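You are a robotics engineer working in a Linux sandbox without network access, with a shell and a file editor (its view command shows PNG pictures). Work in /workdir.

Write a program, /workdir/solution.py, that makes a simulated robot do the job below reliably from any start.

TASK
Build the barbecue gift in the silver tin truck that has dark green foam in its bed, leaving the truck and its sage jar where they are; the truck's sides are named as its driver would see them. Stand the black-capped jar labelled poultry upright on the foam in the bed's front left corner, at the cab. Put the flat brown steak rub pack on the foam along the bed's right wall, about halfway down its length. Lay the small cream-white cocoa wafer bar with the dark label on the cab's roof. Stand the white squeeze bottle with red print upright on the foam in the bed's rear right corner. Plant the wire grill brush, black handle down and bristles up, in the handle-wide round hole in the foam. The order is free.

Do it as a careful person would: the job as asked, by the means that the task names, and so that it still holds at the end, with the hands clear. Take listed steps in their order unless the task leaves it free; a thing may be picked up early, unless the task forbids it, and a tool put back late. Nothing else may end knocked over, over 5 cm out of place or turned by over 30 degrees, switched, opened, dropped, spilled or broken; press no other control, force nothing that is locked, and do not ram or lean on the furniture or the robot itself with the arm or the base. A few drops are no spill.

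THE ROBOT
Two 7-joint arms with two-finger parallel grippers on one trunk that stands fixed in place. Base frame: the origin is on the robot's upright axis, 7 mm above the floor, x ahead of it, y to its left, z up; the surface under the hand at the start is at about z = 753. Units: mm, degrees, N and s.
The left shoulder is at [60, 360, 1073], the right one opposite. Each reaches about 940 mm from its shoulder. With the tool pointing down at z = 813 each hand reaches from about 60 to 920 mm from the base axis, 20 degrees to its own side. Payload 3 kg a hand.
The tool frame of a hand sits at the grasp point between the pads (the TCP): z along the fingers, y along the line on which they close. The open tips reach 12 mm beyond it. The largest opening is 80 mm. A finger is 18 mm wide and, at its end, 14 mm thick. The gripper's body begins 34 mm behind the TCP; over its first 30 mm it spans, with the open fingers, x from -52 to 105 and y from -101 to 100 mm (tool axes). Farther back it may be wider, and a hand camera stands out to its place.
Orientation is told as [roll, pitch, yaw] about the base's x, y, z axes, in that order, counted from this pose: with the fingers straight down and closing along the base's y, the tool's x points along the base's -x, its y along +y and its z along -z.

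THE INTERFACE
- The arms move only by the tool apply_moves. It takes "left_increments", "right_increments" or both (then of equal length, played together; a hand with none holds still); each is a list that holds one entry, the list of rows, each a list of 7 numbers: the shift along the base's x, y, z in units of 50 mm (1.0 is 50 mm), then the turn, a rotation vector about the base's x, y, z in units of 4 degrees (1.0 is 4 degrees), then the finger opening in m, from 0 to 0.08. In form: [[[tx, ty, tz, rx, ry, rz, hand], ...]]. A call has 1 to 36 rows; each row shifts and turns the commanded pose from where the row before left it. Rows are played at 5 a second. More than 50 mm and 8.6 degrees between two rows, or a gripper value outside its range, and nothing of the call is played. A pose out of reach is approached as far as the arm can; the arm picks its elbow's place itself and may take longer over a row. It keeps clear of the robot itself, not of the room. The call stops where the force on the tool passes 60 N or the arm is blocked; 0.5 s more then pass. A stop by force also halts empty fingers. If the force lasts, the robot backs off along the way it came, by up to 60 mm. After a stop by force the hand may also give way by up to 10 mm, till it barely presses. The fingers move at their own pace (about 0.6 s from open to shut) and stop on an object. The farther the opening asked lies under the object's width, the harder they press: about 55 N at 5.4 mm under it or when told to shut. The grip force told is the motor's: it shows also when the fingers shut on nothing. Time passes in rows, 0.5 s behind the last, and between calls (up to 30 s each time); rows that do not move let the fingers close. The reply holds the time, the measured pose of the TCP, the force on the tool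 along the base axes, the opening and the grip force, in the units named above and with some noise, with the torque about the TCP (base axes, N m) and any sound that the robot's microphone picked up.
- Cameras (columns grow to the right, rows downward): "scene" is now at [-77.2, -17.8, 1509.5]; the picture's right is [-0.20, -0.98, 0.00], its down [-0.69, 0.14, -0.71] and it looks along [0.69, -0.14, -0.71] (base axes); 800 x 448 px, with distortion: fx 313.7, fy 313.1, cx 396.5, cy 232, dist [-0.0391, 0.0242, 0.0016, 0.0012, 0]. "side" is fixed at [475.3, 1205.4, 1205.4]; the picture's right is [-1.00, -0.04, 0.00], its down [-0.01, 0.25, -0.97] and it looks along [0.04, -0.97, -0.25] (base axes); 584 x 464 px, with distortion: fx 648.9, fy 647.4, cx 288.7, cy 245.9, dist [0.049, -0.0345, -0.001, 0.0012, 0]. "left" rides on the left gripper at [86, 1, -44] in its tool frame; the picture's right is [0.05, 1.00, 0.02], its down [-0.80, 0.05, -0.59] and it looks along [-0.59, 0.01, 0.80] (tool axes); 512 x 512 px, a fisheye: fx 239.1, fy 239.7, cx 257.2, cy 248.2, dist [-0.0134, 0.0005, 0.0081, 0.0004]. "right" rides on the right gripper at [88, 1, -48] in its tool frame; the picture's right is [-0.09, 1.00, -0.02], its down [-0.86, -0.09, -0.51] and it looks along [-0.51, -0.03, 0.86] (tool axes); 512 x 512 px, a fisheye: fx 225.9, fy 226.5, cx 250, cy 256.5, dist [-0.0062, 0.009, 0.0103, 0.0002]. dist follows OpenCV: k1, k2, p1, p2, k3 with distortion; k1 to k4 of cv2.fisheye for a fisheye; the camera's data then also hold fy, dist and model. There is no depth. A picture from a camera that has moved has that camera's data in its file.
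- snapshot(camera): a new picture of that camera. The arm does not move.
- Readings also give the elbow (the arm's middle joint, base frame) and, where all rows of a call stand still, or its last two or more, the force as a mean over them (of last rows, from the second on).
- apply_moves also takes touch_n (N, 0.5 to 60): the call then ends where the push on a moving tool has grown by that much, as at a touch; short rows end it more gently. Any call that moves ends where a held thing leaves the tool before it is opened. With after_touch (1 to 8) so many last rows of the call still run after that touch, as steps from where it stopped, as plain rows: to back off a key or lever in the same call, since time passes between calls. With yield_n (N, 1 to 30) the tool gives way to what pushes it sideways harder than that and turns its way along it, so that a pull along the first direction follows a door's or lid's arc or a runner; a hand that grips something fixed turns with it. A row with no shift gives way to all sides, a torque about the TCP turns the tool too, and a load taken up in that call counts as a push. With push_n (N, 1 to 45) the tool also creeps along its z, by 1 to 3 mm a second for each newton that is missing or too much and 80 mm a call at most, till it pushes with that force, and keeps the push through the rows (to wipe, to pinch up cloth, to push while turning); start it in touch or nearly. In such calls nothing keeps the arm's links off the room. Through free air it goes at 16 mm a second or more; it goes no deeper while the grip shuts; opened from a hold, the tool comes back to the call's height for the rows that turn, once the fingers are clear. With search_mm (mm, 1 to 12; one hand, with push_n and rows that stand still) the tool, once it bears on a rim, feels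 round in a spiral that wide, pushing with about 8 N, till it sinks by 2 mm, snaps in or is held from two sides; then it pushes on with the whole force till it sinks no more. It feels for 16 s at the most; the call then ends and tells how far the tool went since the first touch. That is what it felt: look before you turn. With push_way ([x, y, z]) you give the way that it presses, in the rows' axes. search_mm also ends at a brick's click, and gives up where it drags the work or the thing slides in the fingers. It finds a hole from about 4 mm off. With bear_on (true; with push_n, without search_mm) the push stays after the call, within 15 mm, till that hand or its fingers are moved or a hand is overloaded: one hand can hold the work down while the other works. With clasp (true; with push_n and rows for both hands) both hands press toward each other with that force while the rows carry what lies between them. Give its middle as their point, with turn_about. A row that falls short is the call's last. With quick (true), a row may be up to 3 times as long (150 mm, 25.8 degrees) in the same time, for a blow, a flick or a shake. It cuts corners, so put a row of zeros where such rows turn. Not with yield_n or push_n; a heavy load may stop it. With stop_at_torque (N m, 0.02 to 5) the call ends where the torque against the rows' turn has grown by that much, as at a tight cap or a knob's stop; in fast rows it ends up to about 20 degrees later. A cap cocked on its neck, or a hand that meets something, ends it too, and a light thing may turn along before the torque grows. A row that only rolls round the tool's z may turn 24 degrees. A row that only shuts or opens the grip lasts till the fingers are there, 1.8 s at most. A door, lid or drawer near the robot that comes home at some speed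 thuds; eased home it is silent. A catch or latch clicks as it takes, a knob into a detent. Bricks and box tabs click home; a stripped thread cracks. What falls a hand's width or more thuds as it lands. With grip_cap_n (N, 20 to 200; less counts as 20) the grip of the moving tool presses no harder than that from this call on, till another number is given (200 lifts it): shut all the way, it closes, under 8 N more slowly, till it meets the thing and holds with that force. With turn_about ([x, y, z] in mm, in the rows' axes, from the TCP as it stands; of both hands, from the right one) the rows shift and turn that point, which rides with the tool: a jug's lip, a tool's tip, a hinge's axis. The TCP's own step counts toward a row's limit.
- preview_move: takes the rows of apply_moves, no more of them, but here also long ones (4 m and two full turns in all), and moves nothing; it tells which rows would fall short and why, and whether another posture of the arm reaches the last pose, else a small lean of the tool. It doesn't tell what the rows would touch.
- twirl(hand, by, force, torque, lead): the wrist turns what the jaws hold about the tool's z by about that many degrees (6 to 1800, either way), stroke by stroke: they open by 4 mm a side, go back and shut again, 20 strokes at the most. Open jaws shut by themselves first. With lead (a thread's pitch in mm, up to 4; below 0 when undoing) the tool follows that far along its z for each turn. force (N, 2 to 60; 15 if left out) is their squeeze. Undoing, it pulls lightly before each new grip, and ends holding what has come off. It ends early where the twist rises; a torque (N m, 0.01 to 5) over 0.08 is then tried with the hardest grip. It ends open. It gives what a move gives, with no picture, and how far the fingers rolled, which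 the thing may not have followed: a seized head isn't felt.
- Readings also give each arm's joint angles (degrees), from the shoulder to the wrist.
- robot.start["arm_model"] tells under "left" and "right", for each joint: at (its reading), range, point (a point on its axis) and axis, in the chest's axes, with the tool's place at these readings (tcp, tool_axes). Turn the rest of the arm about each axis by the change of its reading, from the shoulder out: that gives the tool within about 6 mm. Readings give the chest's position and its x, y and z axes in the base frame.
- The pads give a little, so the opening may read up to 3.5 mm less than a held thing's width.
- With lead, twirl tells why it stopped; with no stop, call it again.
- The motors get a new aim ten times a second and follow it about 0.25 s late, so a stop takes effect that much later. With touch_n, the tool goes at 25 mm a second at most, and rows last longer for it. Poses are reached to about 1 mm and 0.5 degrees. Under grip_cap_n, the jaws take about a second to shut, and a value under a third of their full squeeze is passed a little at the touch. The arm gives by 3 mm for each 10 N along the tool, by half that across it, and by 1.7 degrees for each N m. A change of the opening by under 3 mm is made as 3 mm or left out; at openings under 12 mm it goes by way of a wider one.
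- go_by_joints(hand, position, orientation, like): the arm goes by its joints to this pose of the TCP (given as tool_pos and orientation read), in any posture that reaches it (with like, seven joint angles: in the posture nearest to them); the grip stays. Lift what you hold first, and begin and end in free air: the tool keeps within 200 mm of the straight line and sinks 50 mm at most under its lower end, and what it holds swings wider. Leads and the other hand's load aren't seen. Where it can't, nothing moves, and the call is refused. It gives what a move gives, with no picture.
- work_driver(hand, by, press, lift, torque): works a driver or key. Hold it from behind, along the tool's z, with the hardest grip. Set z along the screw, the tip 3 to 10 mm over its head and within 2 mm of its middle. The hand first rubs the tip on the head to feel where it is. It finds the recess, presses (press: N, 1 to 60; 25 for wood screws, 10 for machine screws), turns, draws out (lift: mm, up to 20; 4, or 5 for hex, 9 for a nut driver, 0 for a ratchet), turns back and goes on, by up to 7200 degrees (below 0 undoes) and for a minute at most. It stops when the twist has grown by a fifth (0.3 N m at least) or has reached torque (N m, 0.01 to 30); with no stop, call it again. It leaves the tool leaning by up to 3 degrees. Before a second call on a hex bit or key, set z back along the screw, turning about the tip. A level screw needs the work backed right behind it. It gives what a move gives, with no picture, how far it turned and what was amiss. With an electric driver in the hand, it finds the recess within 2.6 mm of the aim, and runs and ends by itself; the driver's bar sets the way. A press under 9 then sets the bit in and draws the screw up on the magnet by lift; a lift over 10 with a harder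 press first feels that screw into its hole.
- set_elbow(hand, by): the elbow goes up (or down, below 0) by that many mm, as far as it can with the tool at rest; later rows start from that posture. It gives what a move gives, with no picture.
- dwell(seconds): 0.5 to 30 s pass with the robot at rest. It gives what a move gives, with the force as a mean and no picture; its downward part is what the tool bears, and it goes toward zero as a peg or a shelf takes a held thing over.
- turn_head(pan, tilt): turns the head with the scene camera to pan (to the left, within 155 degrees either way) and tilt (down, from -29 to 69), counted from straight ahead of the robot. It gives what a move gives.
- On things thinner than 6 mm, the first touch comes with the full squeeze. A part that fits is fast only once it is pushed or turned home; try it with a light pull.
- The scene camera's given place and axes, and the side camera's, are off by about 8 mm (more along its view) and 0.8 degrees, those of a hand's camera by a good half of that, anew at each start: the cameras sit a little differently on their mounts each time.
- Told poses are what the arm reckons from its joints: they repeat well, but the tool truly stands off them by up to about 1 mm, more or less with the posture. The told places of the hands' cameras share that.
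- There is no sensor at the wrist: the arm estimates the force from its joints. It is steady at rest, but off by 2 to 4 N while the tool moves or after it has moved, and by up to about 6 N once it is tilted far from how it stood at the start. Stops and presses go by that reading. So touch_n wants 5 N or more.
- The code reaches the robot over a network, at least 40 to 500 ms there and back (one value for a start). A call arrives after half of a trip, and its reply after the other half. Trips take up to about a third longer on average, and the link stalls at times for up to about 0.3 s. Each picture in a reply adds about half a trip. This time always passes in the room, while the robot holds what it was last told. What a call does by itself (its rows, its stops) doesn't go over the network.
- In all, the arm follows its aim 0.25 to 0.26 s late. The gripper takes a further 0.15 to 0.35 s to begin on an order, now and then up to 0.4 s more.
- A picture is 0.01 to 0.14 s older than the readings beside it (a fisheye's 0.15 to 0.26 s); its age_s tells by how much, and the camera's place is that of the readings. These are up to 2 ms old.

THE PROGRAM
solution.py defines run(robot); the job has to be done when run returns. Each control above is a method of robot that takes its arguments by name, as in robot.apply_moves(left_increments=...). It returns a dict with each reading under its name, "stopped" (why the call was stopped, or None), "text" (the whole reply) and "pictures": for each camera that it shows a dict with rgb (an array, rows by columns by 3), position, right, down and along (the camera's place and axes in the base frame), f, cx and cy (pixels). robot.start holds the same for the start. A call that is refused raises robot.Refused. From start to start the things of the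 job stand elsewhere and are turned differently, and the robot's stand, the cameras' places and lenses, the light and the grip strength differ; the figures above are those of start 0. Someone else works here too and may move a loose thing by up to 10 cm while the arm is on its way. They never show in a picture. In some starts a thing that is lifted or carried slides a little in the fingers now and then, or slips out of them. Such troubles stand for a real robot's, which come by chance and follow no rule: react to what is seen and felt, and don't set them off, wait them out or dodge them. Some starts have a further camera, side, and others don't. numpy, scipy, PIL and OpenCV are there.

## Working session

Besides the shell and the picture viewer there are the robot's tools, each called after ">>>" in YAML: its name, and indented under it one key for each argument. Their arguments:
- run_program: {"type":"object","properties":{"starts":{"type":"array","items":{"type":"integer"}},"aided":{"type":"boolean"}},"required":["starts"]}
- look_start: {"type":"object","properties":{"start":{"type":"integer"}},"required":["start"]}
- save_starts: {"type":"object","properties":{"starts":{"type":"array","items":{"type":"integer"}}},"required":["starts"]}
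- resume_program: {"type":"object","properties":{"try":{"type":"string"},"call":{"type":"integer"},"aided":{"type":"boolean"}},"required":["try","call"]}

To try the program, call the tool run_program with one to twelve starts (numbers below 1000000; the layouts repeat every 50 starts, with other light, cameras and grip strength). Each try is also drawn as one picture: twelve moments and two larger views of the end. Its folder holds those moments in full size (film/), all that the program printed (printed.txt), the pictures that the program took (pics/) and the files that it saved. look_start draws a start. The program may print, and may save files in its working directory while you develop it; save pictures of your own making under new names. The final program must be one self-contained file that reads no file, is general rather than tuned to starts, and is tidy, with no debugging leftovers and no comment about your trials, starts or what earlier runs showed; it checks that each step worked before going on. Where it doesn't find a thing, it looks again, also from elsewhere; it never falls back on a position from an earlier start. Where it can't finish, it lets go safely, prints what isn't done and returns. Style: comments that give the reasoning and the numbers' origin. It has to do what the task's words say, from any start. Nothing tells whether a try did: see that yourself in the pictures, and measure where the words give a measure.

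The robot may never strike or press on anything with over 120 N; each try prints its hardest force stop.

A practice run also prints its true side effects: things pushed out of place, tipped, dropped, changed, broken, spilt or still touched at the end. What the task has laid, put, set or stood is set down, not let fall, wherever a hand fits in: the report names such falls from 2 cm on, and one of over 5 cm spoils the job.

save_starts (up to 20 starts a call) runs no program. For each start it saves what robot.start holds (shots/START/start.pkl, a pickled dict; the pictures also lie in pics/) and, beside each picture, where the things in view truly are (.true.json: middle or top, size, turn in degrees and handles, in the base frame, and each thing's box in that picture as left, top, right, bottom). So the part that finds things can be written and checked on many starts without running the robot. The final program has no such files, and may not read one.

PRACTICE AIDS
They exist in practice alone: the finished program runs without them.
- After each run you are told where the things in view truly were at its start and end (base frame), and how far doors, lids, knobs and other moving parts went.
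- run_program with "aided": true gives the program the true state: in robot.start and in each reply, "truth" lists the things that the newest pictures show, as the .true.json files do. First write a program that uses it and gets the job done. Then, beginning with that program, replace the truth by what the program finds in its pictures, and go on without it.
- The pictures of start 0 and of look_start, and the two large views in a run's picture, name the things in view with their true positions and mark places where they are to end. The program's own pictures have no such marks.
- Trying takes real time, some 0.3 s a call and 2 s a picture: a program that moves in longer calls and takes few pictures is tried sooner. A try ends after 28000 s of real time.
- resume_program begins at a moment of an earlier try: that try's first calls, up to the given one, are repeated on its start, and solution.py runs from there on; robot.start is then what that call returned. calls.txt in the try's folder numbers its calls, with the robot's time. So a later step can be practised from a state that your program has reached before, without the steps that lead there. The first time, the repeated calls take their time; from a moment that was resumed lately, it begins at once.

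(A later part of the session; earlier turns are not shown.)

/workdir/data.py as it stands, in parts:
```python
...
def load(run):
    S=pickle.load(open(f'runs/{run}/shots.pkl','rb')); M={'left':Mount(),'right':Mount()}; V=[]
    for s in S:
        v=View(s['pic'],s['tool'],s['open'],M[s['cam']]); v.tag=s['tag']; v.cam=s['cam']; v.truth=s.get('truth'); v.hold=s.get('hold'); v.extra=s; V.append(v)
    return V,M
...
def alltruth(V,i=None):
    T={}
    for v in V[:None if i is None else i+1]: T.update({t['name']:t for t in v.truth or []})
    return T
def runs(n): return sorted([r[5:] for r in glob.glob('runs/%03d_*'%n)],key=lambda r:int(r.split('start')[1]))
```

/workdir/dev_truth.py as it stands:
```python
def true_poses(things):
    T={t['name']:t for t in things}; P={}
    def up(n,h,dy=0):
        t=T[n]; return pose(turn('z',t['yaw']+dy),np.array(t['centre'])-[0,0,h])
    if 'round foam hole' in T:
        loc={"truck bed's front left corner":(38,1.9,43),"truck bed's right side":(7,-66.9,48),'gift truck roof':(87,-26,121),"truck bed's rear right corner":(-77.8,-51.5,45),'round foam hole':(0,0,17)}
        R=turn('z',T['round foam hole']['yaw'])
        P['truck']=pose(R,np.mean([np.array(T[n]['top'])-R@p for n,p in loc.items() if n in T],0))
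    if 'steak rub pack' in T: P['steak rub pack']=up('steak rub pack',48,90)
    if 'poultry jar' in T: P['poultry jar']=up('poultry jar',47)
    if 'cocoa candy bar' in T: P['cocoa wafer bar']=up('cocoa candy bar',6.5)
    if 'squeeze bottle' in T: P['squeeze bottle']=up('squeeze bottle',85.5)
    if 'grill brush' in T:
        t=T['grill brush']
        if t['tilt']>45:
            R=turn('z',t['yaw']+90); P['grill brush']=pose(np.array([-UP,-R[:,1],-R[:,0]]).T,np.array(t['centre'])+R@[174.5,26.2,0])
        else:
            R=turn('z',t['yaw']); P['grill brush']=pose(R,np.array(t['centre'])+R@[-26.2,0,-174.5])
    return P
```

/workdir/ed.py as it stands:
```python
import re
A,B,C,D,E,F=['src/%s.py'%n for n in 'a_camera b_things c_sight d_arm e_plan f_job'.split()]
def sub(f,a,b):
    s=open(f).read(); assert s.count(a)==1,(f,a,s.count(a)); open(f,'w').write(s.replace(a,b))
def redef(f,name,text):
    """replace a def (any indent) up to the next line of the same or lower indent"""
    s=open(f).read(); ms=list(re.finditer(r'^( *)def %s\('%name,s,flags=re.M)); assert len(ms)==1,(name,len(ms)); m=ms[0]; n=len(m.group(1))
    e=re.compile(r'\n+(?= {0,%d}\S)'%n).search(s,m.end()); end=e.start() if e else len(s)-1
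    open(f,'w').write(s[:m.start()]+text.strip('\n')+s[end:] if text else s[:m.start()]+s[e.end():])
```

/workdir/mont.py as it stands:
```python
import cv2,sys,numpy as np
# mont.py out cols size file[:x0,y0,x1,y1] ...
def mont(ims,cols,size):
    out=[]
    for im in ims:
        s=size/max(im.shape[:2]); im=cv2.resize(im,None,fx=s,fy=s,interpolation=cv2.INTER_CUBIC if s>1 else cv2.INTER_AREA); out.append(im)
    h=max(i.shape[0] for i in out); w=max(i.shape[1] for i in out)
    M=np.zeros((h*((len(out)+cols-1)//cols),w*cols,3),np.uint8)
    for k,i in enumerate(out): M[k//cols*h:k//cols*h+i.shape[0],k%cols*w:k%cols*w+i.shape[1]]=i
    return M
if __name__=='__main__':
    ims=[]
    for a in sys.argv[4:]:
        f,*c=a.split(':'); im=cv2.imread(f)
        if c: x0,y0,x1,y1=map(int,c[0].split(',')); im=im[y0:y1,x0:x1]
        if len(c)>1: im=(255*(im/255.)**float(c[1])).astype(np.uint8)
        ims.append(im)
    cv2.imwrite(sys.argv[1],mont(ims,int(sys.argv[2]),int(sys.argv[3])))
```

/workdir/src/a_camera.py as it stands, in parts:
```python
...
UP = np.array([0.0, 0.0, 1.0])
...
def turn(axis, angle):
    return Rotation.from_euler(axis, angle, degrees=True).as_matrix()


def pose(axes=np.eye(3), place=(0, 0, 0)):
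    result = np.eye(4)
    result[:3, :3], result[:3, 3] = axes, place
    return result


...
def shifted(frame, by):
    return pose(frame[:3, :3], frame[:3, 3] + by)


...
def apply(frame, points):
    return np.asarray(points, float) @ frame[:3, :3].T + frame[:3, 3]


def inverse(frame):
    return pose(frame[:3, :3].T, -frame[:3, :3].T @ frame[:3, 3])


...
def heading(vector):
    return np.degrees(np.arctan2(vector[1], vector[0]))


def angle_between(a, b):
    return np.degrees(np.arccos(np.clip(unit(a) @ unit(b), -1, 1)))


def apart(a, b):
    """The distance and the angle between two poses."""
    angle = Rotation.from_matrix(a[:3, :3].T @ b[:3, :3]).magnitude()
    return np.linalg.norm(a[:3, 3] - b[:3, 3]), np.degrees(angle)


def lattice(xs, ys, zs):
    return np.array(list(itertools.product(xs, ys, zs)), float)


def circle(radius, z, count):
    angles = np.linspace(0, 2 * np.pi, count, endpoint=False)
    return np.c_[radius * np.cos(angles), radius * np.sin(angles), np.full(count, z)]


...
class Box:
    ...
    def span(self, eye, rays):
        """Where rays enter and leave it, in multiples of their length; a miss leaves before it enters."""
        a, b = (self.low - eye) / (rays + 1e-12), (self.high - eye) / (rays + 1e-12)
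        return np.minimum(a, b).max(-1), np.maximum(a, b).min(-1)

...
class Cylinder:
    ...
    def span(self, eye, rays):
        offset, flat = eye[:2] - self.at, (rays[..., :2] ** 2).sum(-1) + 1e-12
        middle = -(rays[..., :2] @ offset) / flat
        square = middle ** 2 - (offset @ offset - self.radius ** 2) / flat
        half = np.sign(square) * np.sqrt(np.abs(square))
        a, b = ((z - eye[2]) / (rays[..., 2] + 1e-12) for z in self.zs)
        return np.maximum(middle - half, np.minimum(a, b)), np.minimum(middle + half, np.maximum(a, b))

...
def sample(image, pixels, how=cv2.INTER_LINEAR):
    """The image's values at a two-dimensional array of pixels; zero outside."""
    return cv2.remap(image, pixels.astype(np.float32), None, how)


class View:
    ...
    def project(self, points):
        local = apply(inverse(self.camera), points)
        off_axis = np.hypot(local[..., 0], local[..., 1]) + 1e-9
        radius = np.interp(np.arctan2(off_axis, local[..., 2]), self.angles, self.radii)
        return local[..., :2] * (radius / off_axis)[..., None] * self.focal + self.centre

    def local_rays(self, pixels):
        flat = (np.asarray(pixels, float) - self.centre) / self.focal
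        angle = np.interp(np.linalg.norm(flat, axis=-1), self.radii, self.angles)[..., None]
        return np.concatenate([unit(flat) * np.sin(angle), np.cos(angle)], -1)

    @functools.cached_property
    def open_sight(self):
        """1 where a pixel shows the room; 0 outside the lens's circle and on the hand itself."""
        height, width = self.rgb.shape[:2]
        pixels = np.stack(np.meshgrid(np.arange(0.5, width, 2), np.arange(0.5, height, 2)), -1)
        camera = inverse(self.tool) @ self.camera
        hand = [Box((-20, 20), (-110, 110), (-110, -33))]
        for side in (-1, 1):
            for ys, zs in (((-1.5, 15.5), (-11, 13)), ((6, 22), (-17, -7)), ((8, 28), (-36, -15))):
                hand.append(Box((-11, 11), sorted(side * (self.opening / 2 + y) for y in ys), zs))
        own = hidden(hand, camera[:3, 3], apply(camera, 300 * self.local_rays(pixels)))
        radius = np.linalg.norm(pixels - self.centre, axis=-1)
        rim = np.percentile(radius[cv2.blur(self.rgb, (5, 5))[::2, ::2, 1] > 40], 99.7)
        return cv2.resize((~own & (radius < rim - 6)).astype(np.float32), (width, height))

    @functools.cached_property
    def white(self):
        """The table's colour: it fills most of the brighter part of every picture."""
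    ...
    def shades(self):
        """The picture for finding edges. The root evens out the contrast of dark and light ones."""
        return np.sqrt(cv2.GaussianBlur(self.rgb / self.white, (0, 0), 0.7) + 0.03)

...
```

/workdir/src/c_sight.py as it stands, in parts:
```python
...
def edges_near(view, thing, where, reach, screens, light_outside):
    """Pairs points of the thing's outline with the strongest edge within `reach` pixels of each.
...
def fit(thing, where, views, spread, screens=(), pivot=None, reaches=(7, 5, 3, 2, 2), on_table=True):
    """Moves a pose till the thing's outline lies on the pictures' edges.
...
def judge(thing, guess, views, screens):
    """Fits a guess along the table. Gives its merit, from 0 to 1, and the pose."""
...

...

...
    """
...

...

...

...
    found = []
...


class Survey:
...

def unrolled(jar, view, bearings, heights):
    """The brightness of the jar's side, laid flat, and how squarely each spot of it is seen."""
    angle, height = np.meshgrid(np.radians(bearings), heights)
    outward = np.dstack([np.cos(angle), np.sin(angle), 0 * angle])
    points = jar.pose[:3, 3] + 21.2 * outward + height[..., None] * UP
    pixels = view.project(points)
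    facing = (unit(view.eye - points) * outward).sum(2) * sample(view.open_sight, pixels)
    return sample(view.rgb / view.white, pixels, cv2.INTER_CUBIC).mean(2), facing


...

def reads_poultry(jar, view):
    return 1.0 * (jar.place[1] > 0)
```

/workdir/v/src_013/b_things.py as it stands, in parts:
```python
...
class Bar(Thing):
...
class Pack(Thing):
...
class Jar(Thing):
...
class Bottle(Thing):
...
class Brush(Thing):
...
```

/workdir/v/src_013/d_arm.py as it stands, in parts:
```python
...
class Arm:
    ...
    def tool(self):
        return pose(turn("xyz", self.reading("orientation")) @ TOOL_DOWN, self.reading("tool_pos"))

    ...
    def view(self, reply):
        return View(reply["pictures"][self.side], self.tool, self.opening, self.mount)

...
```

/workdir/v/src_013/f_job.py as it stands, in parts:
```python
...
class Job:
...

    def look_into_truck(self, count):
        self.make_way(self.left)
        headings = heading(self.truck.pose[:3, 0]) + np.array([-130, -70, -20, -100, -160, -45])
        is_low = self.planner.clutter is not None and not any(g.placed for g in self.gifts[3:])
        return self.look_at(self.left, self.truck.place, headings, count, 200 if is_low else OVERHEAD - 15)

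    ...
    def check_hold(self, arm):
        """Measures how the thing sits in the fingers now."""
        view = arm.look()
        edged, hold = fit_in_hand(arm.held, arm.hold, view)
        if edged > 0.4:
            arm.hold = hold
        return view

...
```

```bash
cd /workdir && cp -r src v/src_013 && cat > e1.py <<'EOF'
from ed import *
sub(A,'''    @functools.cached_property
    def features(self):''','''    @functools.cached_property
    def grain(self):
        """Each edge as a vector at twice its angle, of length up to 1: the same whichever side is lit."""
        grey = cv2.GaussianBlur(self.shades.mean(2), (0, 0), 0.7)
        dx, dy = cv2.Sobel(grey, -1, 1, 0) / 8, cv2.Sobel(grey, -1, 0, 1) / 8
        weight = cv2.erode(self.open_sight, np.ones((7, 7))) / (dx ** 2 + dy ** 2 + 0.006 ** 2)
        return np.dstack([dx ** 2 - dy ** 2, 2 * dx * dy]) * weight[..., None]

    @functools.cached_property
    def features(self):''')
redef(C,'fit_in_hand','''
def slid_hold(thing, hold, before, now):
    """How a thing sits in the fingers now, given how it sat in an earlier picture.

    It can only slide along the pads and turn between them. The earlier picture's edges are laid on
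    its shape and moved till they match the new ones. Gives the match, up to 1, and the hold.
    """
    pixels = np.argwhere(np.linalg.norm(before.grain, axis=2) > 0.4)[:, ::-1]
    camera = inverse(before.tool @ hold) @ before.camera
    depth = np.full(len(pixels), np.inf)
    for offset in circle(4, 0, 6)[:, :2]:       # so that its outline counts though the shape is a little off
        rays = before.local_rays(pixels + offset) @ camera[:3, :3].T
        for near, far in (solid.span(camera[:3, 3], rays) for solid in thing.solids):
            depth = np.minimum(depth, np.where((far > near) & (near > 0), near, np.inf))
    chosen = np.random.default_rng(0).permutation(np.flatnonzero(depth < np.inf))[:2000]
    points = apply(hold @ camera, before.local_rays(pixels[chosen]) * depth[chosen, None])
    grain = before.grain[pixels[chosen, 1], pixels[chosen, 0]]

    def change(x, z, angle):
        return pose(turn("y", angle), (x, 0, z))

    def matches(slides, field, count):
        cos, sin = np.cos(np.radians(slides[:, 2:])), np.sin(np.radians(slides[:, 2:]))
        x, y, z = points[:count].T
        moved = np.dstack([cos * x + sin * z + slides[:, :1], 0 * cos + y, cos * z - sin * x + slides[:, 1:2]])
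        agreement = (sample(field, now.project(apply(now.tool, moved))) * grain[:count]).sum((1, 2))
        return agreement / (grain[:count] ** 2).sum() * (1 - 0.004 * np.abs(slides).sum(1))

    slides = lattice(np.arange(-18, 18.1, 1.2), np.arange(-6, 18.1, 1.2), np.arange(-24, 24.1, 1.5))
    soft = cv2.GaussianBlur(now.grain, (0, 0), 1.5)
    coarse = np.concatenate([matches(part, soft, 300) for part in np.array_split(slides, 16)])
    found = []
    for slide in slides[np.argsort(-coarse)[:12]]:
        for step in (0.6, 0.6, 0.6, 0.3, 0.3, 0.3, 0.15, 0.15):
            trials = slide + step * lattice(*[(-1, 0, 1)] * 3)
            fine = matches(trials, now.grain, None)
            slide = trials[fine.argmax()]
        found.append((fine.max(), change(*slide) @ hold))
    return max(found, key=merit_of)
''')
EOF
python3 e1.py && cat > t18.py <<'EOF'
from data import *
TH={t.name:t for t in (Bar(),Pack(),Jar(),Bottle(),Brush())}
for r in sum([runs(int(n)) if n.isdigit() else [n] for n in sys.argv[1:]],[]):
    V,M=load(r)
    for v in V: M[v.cam].error=v.extra['error']
    ref=None
    for i,v in enumerate(V):
        n=v.extra.get('held')
        if not n: ref=None; continue
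        t=[t for t in v.truth if t['name']=={'cocoa wafer bar':'cocoa candy bar'}.get(n,n)]
        c=apply(inverse(v.tool),t[0]['centre']) if t else None
        if ref is None: ref=(v,c,i); continue
        t0=time.time(); m,h=slid_hold(TH[n],ref[0].hold,ref[0],v); d=h@inverse(ref[0].hold)
        print(r,ref[2],i,n.split()[-1],'m %.2f'%m,d[[0,2],3].round(1),'rot %.1f'%Rotation.from_matrix(d[:3,:3]).as_rotvec(degrees=True)[1],'| centre est',None if ref[1] is None else (apply(d,ref[1])-ref[1])[[0,2]].round(1),'true',None if c is None or ref[1] is None else (c-ref[1])[[0,2]].round(1),'tilt %.1f'%angle_between((v.tool@h)[:3,2],UP),t and t[0]['tilt'],'%.1fs'%(time.time()-t0))
EOF
python3 t18.py 10 13
```

```text
010_start0 14 15 bar m 0.59 [-1.1  3.2] rot -1.4 | centre est [-1.2  3. ] true [0.2 3.4] tilt 1.0 1 1.7s
010_start0 14 16 bar m 0.58 [-1.4  3.3] rot -1.4 | centre est [-1.5  3.1] true [-0.1  3.1] tilt 1.4 2 1.5s
010_start0 27 28 pack m 0.67 [-0.2  0.6] rot 0.2 | centre est [-0.1  0.6] true [1.3 0.4] tilt 0.5 1 1.6s
010_start0 27 29 pack m 0.64 [0.1 0.3] rot 0.0 | centre est [0.1 0.3] true [ 1.7 -0. ] tilt 0.4 1 1.5s
010_start0 36 37 jar m 0.49 [0.1 0.3] rot 0.0 | centre est [0.1 0.3] true [0.7 0.2] tilt 0.4 0 1.5s
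010_start0 36 38 jar m 0.45 [5.2 2. ] rot -18.1 | centre est [-6.8 -7.7] true [-0.1  0.2] tilt 18.1 0 1.5s
010_start0 44 45 bottle m 0.46 [-0.2  0. ] rot 0.0 | centre est [-0.2  0. ] true [ 0.5 -0.5] tilt 0.3 0 1.6s
010_start0 44 46 bottle m 0.52 [-0.3 -0.9] rot -0.9 | centre est [-0.7 -1.6] true [ 0.2 -0.7] tilt 0.9 0 1.5s
010_start0 52 53 brush m 0.15 [-0.4 -0.8] rot -2.7 | centre est [-0.2  0.6] true [0.6 3.9] tilt 2.6 2 1.7s
010_start0 52 54 brush m 0.24 [-4.5  2.8] rot -1.1 | centre est [-4.4  3.4] true [1.4 3.4] tilt 1.1 3 1.7s
010_start1 14 15 bar m 0.49 [-0.   2.4] rot -0.3 | centre est [-0.   2.4] true [0.8 3.1] tilt 0.1 1 1.5s
010_start1 14 16 bar m 0.53 [-0.2  2.8] rot -0.8 | centre est [-0.3  2.8] true [0.6 2.5] tilt 1.1 1 1.3s
010_start2 14 15 bar m 0.58 [-0.5 -0.2] rot -0.1 | centre est [-0.5 -0.2] true [-0.3 -0.2] tilt 0.4 0 1.5s
010_start2 14 16 bar m 0.53 [-0.2 -0.6] rot 0.0 | centre est [-0.2 -0.6] true [-0.4 -0.7] tilt 0.5 0 1.5s
010_start2 66 67 jar m 0.56 [-0.  0.] rot 0.0 | centre est [-0.  0.] true [ 0.5 -0.2] tilt 0.3 0 1.6s
010_start2 66 68 jar m 0.34 [-4.2  2.1] rot -2.4 | centre est [-5.8  1.5] true [0.4 0.3] tilt 2.5 0 1.6s
010_start2 74 75 bottle m 0.62 [-0.2  0.6] rot 0.1 | centre est [-0.1  0.7] true [ 0.3 -0. ] tilt 0.4 1 1.7s
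010_start2 74 76 bottle m 0.64 [-0.   0.6] rot 0.1 | centre est [0.1 0.7] true [0.3 0.1] tilt 0.5 1 1.5s
010_start3 13 14 bar m 0.73 [0.3 0. ] rot 0.1 | centre est [0.3 0. ] true [-0.4  1. ] tilt 0.3 0 1.3s
010_start3 13 15 bar m 0.68 [0.1 0.2] rot -0.1 | centre est [0.1 0.1] true [-0.1  0.5] tilt 0.2 0 1.3s
010_start3 21 22 pack m 0.66 [-0.8  0.1] rot 0.0 | centre est [-0.8  0.1] true [-1.1  0.5] tilt 0.1 0 1.4s
010_start3 21 23 pack m 0.57 [ 0.3 -0.9] rot -0.3 | centre est [ 0.2 -0.9] true [-1.6 -0.1] tilt 0.5 0 1.3s
010_start3 30 31 jar m 0.59 [-0.3  0. ] rot 0.0 | centre est [-0.3 -0. ] true [-0.4 -0.6] tilt 0.6 1 1.4s
010_start3 30 32 jar m 0.56 [-0.2  0. ] rot 0.0 | centre est [-0.2 -0. ] true [-0.5  0. ] tilt 0.5 1 1.3s
010_start3 38 39 bottle m 0.45 [-0.8  0.5] rot -0.5 | centre est [-0.9  0.1] true [-0.5  0.4] tilt 0.4 0 1.5s
010_start3 38 40 bottle m 0.46 [-0.6  0.2] rot -0.5 | centre est [-0.8 -0.2] true [-0.4  0.7] tilt 0.2 0 1.3s
013_start0 14 15 bar m 0.67 [-1.7  2.1] rot -1.2 | centre est [-1.8  2. ] true [-1.3  0.5] tilt 1.4 2 1.4s
013_start0 14 16 bar m 0.70 [-1.7  1.8] rot -0.7 | centre est [-1.8  1.7] true [-1.5  0.7] tilt 2.0 2 1.3s
013_start0 22 23 pack m 0.54 [-0.3  0.3] rot 0.5 | centre est [-0.1  0.4] true [ 0.  -0.4] tilt 0.8 1 1.4s
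013_start0 22 24 pack m 0.51 [-0.  0.] rot 0.3 | centre est [0.1 0.1] true [ 0.4 -0. ] tilt 0.8 1 1.3s
013_start0 31 32 jar m 0.36 [-6.9  3.3] rot -15.3 | centre est [-16.7  -4.7] true [ 0.3 -0.6] tilt 1.2 17 1.4s
013_start0 31 33 jar m 0.40 [4.8 3. ] rot -18.8 | centre est [-6.9 -7.1] true [ 0.5 -0.2] tilt 2.6 16 1.3s
013_start0 39 40 bottle m 0.62 [-0.5 -0.1] rot -0.3 | centre est [-0.5 -0.4] true [-0.  -0.3] tilt 0.9 1 1.6s
013_start53 18 19 bar m 0.77 [-0.2  0.6] rot -0.6 | centre est [-0.3  0.6] true [0.1 0.6] tilt 5.0 8 1.4s
013_start53 18 20 bar m 0.75 [-0.6  0.6] rot -0.7 | centre est [-0.8  0.6] true [0.4 0. ] tilt 5.4 8 1.5s
013_start53 26 27 pack m 0.82 [0.1 0.2] rot 0.0 | centre est [0.1 0.2] true [ 0.8 -0.5] tilt 0.9 1 1.5s
013_start53 26 28 pack m 0.76 [-1.1  0.8] rot 0.5 | centre est [-0.8  0.8] true [ 0.5 -0.2] tilt 0.9 1 1.4s
013_start53 35 36 jar m 0.71 [-0.2  0.1] rot 0.0 | centre est [-0.2  0.1] true [ 0.2 -0.2] tilt 0.3 1 1.5s
013_start53 35 37 jar m 0.64 [-0.2  0.1] rot 0.0 | centre est [-0.2  0.1] true [0.  0.1] tilt 0.3 1 1.4s
013_start53 43 44 bottle m 0.62 [-4.4  0.2] rot -2.4 | centre est [-4.9 -2.1] true [-5.2 -4. ] tilt 0.6 2 1.5s
013_start53 43 45 bottle m 0.62 [-3.2  0.5] rot -1.5 | centre est [-3.5 -1. ] true [-5.1 -3.2] tilt 0.5 2 1.5s
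013_start53 51 52 brush m 0.16 [-13.1   2.6] rot -7.6 | centre est [-13.8   5.9] true [0.2 0.1] tilt 1.2 1 1.6s
013_start53 51 53 brush m 0.17 [-2.  -0.7] rot -0.8 | centre est [-2.  -0.4] true [-2.7  1.7] tilt 6.2 0 1.6s
013_start54 14 15 bar m 0.78 [ 0.1 -0.1] rot 0.2 | centre est [ 0.2 -0.1] true [0.1 0.1] tilt 1.8 2 1.4s
013_start54 14 16 bar m 0.83 [-0.3  0. ] rot -0.1 | centre est [-0.3 -0. ] true [ 0.2 -0.3] tilt 1.5 2 1.3s
013_start54 22 23 pack m 0.84 [ 0.1 -0.1] rot 0.0 | centre est [ 0.1 -0.1] true [ 0.5 -0.1] tilt 0.7 1 1.3s
013_start54 22 24 pack m 0.82 [ 0.1 -0.4] rot 0.0 | centre est [ 0.1 -0.4] true [ 0.7 -0.4] tilt 0.8 1 1.3s
```

```bash
cd /workdir && cat > t19.py <<'EOF'
from data import *
ims=[]
for r,idx in (('010_start0',(36,37,38)),('013_start0',(31,32,33)),('010_start0',(52,53,54))):
    V,M=load(r)
    for v in V: M[v.cam].error=v.extra['error']
    for i in idx:
        v=V[i]; g=v.grain; hsv=np.dstack([(np.degrees(np.arctan2(g[...,1],g[...,0]))%360)/2,255+0*g[...,0],255*np.linalg.norm(g,axis=2)]).astype(np.uint8)
        s=(slice(230,490),slice(110,370)) if i<50 else (slice(0,480),slice(0,480))
        ims+=[cv2.resize((255*(v.rgb[s][:,:,::-1]/255.)**0.6).astype(np.uint8),(320,320)),cv2.resize(cv2.cvtColor(hsv,cv2.COLOR_HSV2BGR)[s],(320,320))]
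cv2.imwrite('v/a.png',mont(ims,6,320))
EOF
python3 t19.py
```

```text
(no output)
```

View /workdir/v/a.png

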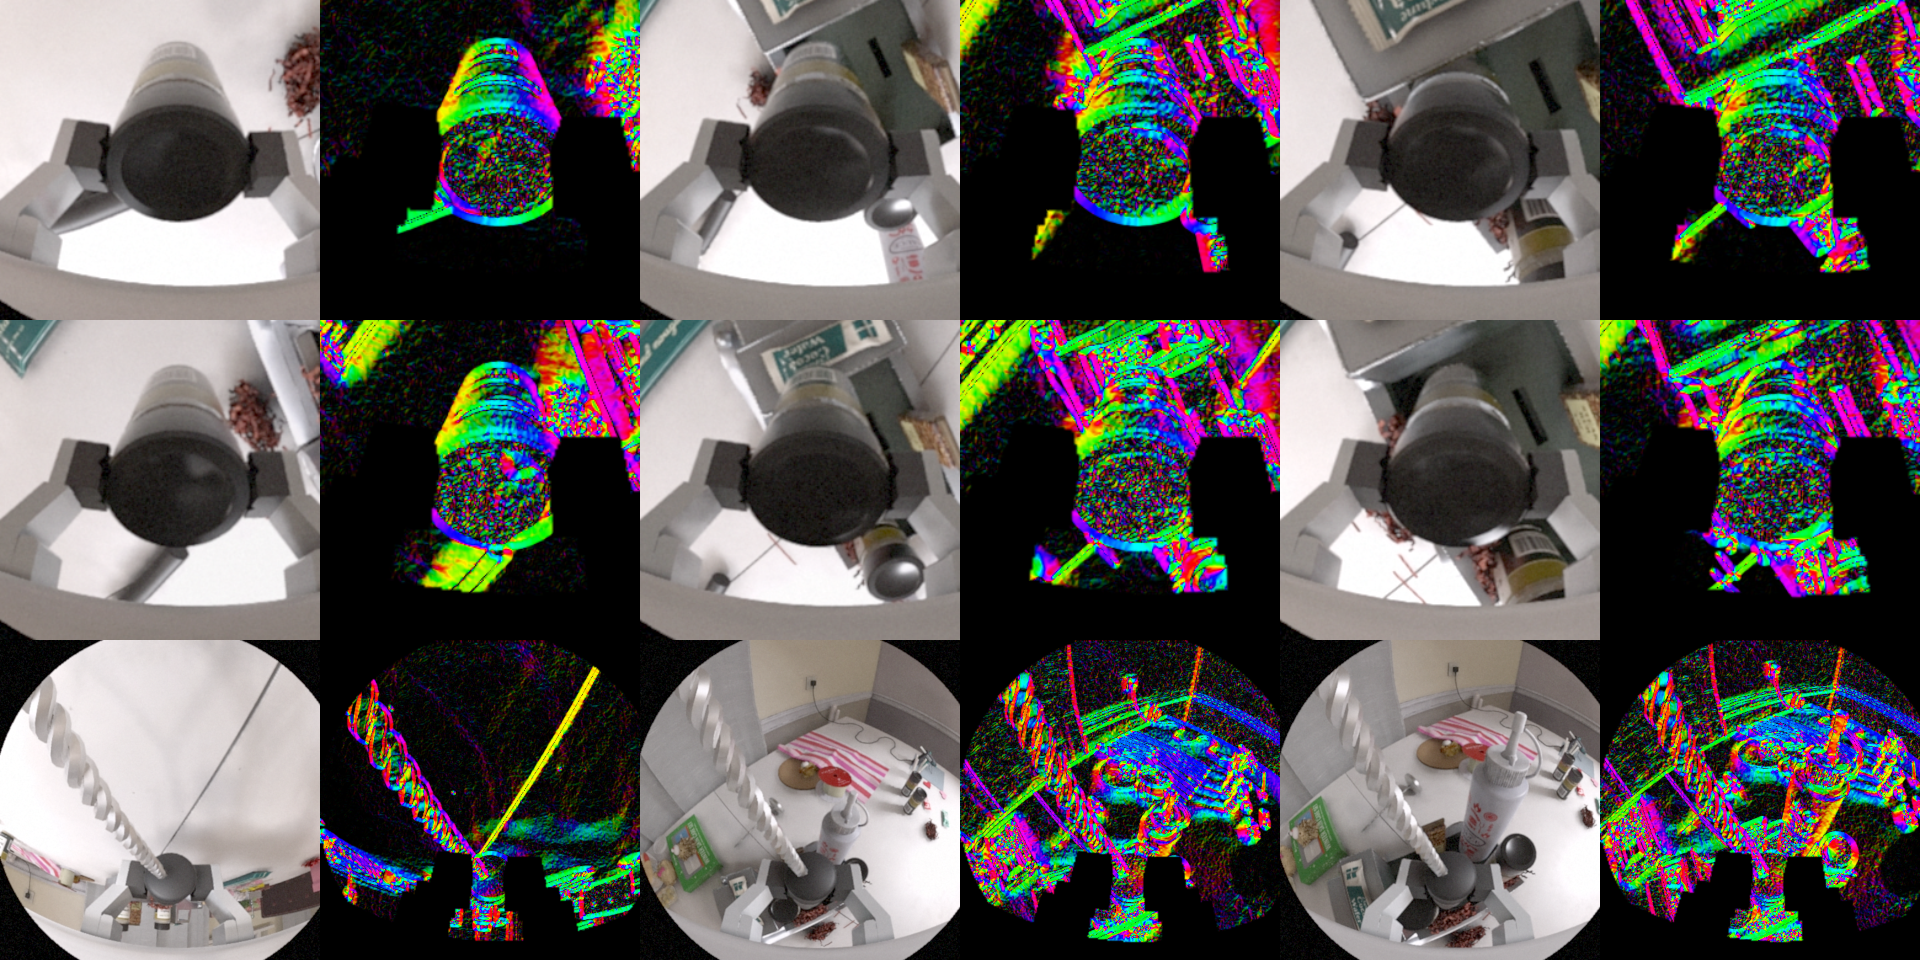

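```bash
cd /workdir && cp v/src_013/*.py src/
cat labels.py; python3 labels.py 8 10 13 | tail -30
```

```text
from data import *
def unwrap(v,w,az,s=8):
    a=np.radians(az)+np.arange(-28,28,1/s)/21; z=np.arange(72,10,-1/s); A,Z=np.meshgrid(a,z)
    return sample(v.rgb,v.project(w+np.dstack([21.2*np.cos(A),21.2*np.sin(A),Z])),cv2.INTER_CUBIC)[:,:,::-1].copy()
ims=[]
for r in sum([runs(int(a)) for a in sys.argv[1:]],[]):
    V,M=loadj(r); T=alltruth(V)
    for v in V:
        if 'label' in v.tag:
            t=min([t for n,t in T.items() if n.endswith(' jar')],key=lambda t:np.linalg.norm(t['centre']-apply(v.tool,[-45,0,50])))
            ims.append(unwrap(v,np.array(t['centre'])-[0,0,47],t['yaw']-90,5)); cv2.putText(ims[-1],'%s %d'%(r[9:],(heading(v.eye-t['centre'])-t['yaw']+270)%360-180),(5,20),0,0.7,(0,255,0),2)
cv2.imwrite('v/a.png',mont(ims,8 if len(ims)>12 else 6,230))
```

View /workdir/v/a.png

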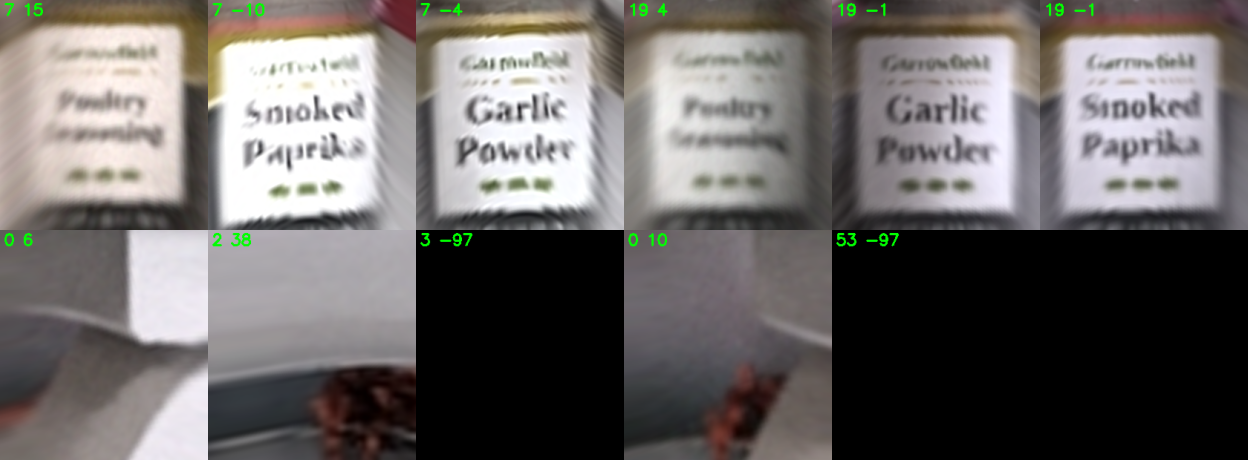

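```bash
cd /workdir && cat > e2.py <<'EOF'
from ed import *
redef(C,'reads_poultry','''
def reads_poultry(jar, view):
    """How much better the label's print matches "Poultry Seasoning" than the other jars' names.

    Single letters blur, but the lines' lengths and spacing tell the names apart. It gives None
    where no label is legible.
    """
    pitch = 0.5
    seen_from = heading(view.eye - jar.place)
    grey, _ = unrolled(jar, view, seen_from + np.degrees(np.arange(-34, 34, pitch) / 21.2), np.arange(8, 72, pitch))
    grey = cv2.GaussianBlur(grey, (0, 0), 1)
    paper = cv2.morphologyEx(grey, cv2.MORPH_CLOSE, np.ones((19, 5)))
    ink = cv2.GaussianBlur(1 - grey / (paper + 0.01), (0, 0), 3, sigmaY=1).astype(np.float32)
    matches = {}
    for name, lines in LABELS.items():
        for stretch, slant in itertools.product((0.94, 1, 1.06), (-0.06, 0, 0.06)):     # the jar's place is a little off
            along, up = np.meshgrid(np.arange(-19, 19.1, pitch), np.arange(20, 60, pitch))
            up = 40 + (up - 40) * stretch + slant * along
            layout = sum(density * (np.abs(along) < length / 2) * (np.abs(up - z) < size / 2)
                         for z, size, length, density in [*lines, *COMMON_PRINT])
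            layout = cv2.GaussianBlur(layout.astype(np.float32), (0, 0), 3, sigmaY=2)
            matches[name] = max(matches.get(name, 0), cv2.matchTemplate(ink, layout, cv2.TM_CCOEFF_NORMED).max())
    print({k: round(float(v), 2) for k, v in matches.items()})
    return matches.pop("Poultry Seasoning") - max(matches.values()) if max(matches.values()) > 0.7 else None
''')
sub(C,'''def unrolled(jar''','''# The lines of print on a jar's label: height on the jar, size of the small letters, length and blackness.
COMMON_PRINT = [(55.5, 3, 28, 0.8), (23.5, 3, 19, 0.9)]     # the brand and three leaves
LABELS = {"Poultry Seasoning": [(43.5, 4, 23, 1), (35.5, 4, 32, 1)],
          "Garlic Powder": [(43, 5, 26, 1), (32, 5, 32, 1)],
          "Smoked Paprika": [(43.5, 5, 32, 1), (33, 5, 32, 1)]}


def unrolled(jar''')
EOF
python3 e2.py && cat > t20.py <<'EOF'
from data import *
for r in sum([runs(int(a)) for a in sys.argv[1:]],[]):
    V,M=load(r)
    for i,v in enumerate(V):
        if 'label' in v.tag:
            M[v.cam].error=v.extra['error']; T=alltruth(V,i)
            t=min([t for n,t in T.items() if n.endswith(' jar')],key=lambda t:np.linalg.norm(t['centre']-apply(v.tool,[-45,0,50])))
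            j=Jar(pose(place=np.array(t['centre'])-[0,0,47])); j.pose=judge(j,j.pose,[v],[])[1]
            print(r,v.cam,t['name'],int((heading(v.eye-t['centre'])-t['yaw']+270)%360-180),int(v.tool[2,3]-j.pose[2,3]),end=' '); x=reads_poultry(j,v)
            if len(sys.argv)>1 and 'print(' not in open('src/c_sight.py').read(): print(x and round(float(x),2))
EOF
python3 t20.py 8 10 13; cat x_labels.py
```

```text
008_start7 left poultry jar 15 96 {'Poultry Seasoning': 0.89, 'Garlic Powder': 0.76, 'Smoked Paprika': 0.79}
008_start7 right paprika jar -10 95 {'Poultry Seasoning': 0.66, 'Garlic Powder': 0.79, 'Smoked Paprika': 0.85}
008_start7 right garlic jar -4 95 {'Poultry Seasoning': 0.65, 'Garlic Powder': 0.9, 'Smoked Paprika': 0.86}
008_start19 left poultry jar 4 92 {'Poultry Seasoning': 0.88, 'Garlic Powder': 0.76, 'Smoked Paprika': 0.8}
008_start19 right garlic jar -1 93 {'Poultry Seasoning': 0.64, 'Garlic Powder': 0.88, 'Smoked Paprika': 0.86}
008_start19 right paprika jar -1 93 {'Poultry Seasoning': 0.71, 'Garlic Powder': 0.84, 'Smoked Paprika': 0.91}
010_start0 left poultry jar 4 94 {'Poultry Seasoning': 0.87, 'Garlic Powder': 0.74, 'Smoked Paprika': 0.78}
010_start2 left poultry jar 2 95 {'Poultry Seasoning': 0.87, 'Garlic Powder': 0.74, 'Smoked Paprika': 0.79}
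010_start3 left poultry jar 4 95 {'Poultry Seasoning': 0.86, 'Garlic Powder': 0.76, 'Smoked Paprika': 0.79}
013_start0 left poultry jar 1 94 {'Poultry Seasoning': 0.89, 'Garlic Powder': 0.75, 'Smoked Paprika': 0.78}
013_start53 left poultry jar 0 95 {'Poultry Seasoning': 0.86, 'Garlic Powder': 0.75, 'Smoked Paprika': 0.79}
def main(job):
    job.survey()
    for j in job.planner.things[6:]: job.read_label(j)
```

```bash
cd /workdir && python3 - <<'EOF'
from ed import *
sub(C,"    print({k: round(float(v), 2) for k, v in matches.items()})\n","")
sub(C,'''    return matches.pop("Poultry Seasoning") - max(matches.values()) if max(matches.values()) > 0.7 else None''','''    is_legible = max(matches.values()) > 0.72
    return is_legible * (matches.pop("Poultry Seasoning") - max(matches.values()))''')
sub(C,'''tell the names apart. It gives None
    where no label is legible.''','''tell the names apart: the right one
    gives about 0.1 and a wrong one about -0.2. Where no label is legible, it gives 0.''')
EOF
cat > t21.py <<'EOF'
from data import *
for r in sum([runs(int(a)) for a in sys.argv[1:]],[]):
    V,M=load(r); prev=None
    for i,v in enumerate(V):
        M[v.cam].error=v.extra['error']
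        if not v.extra.get('poses') or i<12: continue
        TH=[]
        for n,p,pl in v.extra['poses']:
            t=globals()[n](p); t.placed=pl
            if p is not None: TH.append(t)
        tr=TH[0]; P=true_poses(list(alltruth(V,i).values()))
        if v.extra['held'] and not v.tag.startswith('lower'):
            h=[t for t in TH if t.name==v.extra['held']][0]; h.pose=v.tool@v.hold
            L=edges_near(v,tr,tr.pose,3,TH[1:],False)[4].sum()
            w,e=fit(tr,tr.pose,[v],(8,8,0,0,0,3),TH[1:]); bad=[round(fit(tr,shifted(tr.pose,o),[v],(8,8,0,0,0,3),TH[1:])[1],2) for o in circle(40,0,4)]
            print(r,i,v.tag[:8],h.name[-6:],'L %d e %.2f'%(L,e),(w-P['truck'])[:2,3].round(1),'was',(tr.pose-P['truck'])[:2,3].round(1),'bad',max(bad))
        if v.tag.startswith('look_into') and V[i-1].tag==v.tag:
            vs=V[i-1:i+1]; w,e=fit(tr,tr.pose,vs,(8,8,0,0,0,3),TH[1:],reaches=(9,7,5,3,2,2)); s='   INTO %d e %.2f'%(i,e)
            for t in (Bar(),Pack(),Jar(),Bottle(),Brush()):
                there=any(o.name==t.name and o.placed for o in TH); sc=[o for o in TH if o.name!=t.name]; tr.pose=w
                g=[o.pose for o in TH if o.name==t.name][0] if there else w@t.goal
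                w2,e2=fit(t,g,vs,(4,4,0,0,0,5),sc,on_table=False); s+=' | %s%s %.2f %.1f'%('+' if there else '-',t.name[-4:],e2,np.linalg.norm((w2-g)[:3,3]))
            print(s)
EOF
python3 t21.py 13
```

```text
013_start0 14 check_ho er bar L 20 e 1.00 [-1.   1.6] was [-0.3  1.1] bad 0.72
013_start0 15 put_down er bar L 323 e 0.90 [-1.2 -0. ] was [-0.3  1.1] bad 0.38
   INTO 19 e 0.91 | + bar 0.69 0.7 | -pack 0.15 2.2 | - jar 0.38 0.9 | -ttle 0.30 0.6 | -rush 0.28 0.3
013_start0 22 check_ho b pack L 306 e 0.94 [-1.1  0.7] was [-0.8  0.7] bad 0.48
013_start0 23 put_down b pack L 202 e 0.99 [-1.1 -0.1] was [-0.8  0.7] bad 0.49
   INTO 27 e 0.91 | + bar 0.74 1.4 | +pack 0.59 1.1 | - jar 0.38 0.5 | -ttle 0.29 0.4 | -rush 0.30 1.6
013_start0 31 check_ho ry jar L 317 e 0.92 [0.4 0.9] was [-0.8  0.9] bad 0.49
013_start0 32 put_down ry jar L 217 e 0.83 [-0.1  0.6] was [-0.8  0.9] bad 0.47
   INTO 36 e 0.57 | + bar 0.57 1.9 | +pack 0.36 5.2 | + jar 0.31 0.6 | -ttle 0.26 0.5 | -rush 0.34 1.1
013_start0 39 check_ho bottle L 9 e 0.00 [-13.8 -12.3] was [-13.8 -12.3] bad 0.27
013_start0 40 put_down bottle L 29 e 0.65 [-11.3 -13.5] was [-13.8 -12.3] bad 0.59
013_start1 14 check_ho er bar L 152 e 0.86 [-0.5 -0.4] was [0.  0.2] bad 0.47
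013_start2 14 check_ho er bar L 391 e 0.93 [-0.3 -0.2] was [-0.2 -0. ] bad 0.51
013_start5 14 check_ho er bar L 81 e 0.71 [ 1.1 -0.4] was [ 0.  -0.3] bad 0.7
013_start53 18 check_ho er bar L 167 e 0.95 [-0.4  0.7] was [-0.4  1. ] bad 0.46
013_start53 19 put_down er bar L 347 e 0.99 [-1.   0.2] was [-0.4  1. ] bad 0.4
   INTO 23 e 0.90 | + bar 0.80 2.6 | -pack 0.14 2.8 | - jar 0.32 1.8 | -ttle 0.28 2.2 | -rush 0.20 1.2
013_start53 26 check_ho b pack L 161 e 0.91 [-0.5  1.6] was [-0.5  0.7] bad 0.44
013_start53 27 put_down b pack L 226 e 0.90 [-0.5  1.2] was [-0.5  0.7] bad 0.5
   INTO 31 e 0.85 | + bar 0.60 1.7 | +pack 0.52 3.3 | - jar 0.32 1.1 | -ttle 0.25 2.5 | -rush 0.22 2.1
013_start53 35 check_ho ry jar L 229 e 0.94 [-0.2  2.1] was [-0.2  1.5] bad 0.58
013_start53 36 put_down ry jar L 209 e 0.92 [-0.1  1.8] was [-0.2  1.5] bad 0.42
   INTO 40 e 0.89 | + bar 0.62 1.5 | +pack 0.52 3.3 | + jar 0.52 2.3 | -ttle 0.28 3.4 | -rush 0.25 1.0
013_start53 43 check_ho bottle L 0 e 0.00 [-0.2  1.7] was [-0.2  1.7] bad 0.54
013_start53 44 put_down bottle L 10 e 0.00 [-0.2  1.7] was [-0.2  1.7] bad 0.66
   INTO 48 e 0.84 | + bar 0.67 1.5 | +pack 0.53 2.5 | + jar 0.73 2.3 | +ttle 0.51 0.6 | -rush 0.35 1.0
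013_start53 51 check_ho  brush L 177 e 0.76 [0.2 1. ] was [-0.4  1.3] bad 0.51
013_start53 52 put_down  brush L 27 e 0.75 [ 6.2 -1.3] was [-0.4  1.3] bad 0.76
013_start54 14 check_ho er bar L 198 e 0.95 [-0.8 -0.4] was [-0.8 -0. ] bad 0.45
013_start54 15 put_down er bar L 335 e 1.00 [-1.4 -0.6] was [-0.8 -0. ] bad 0.47
   INTO 19 e 0.92 | + bar 0.71 0.5 | -pack 0.19 1.6 | - jar 0.31 1.2 | -ttle 0.28 0.3 | -rush 0.27 1.1
013_start54 22 check_ho b pack L 0 e 0.00 [-0.5  0.3] was [-0.5  0.3] bad 0.0
013_start54 23 put_down b pack L 0 e 0.00 [-0.5  0.3] was [-0.5  0.3] bad 0.0
```

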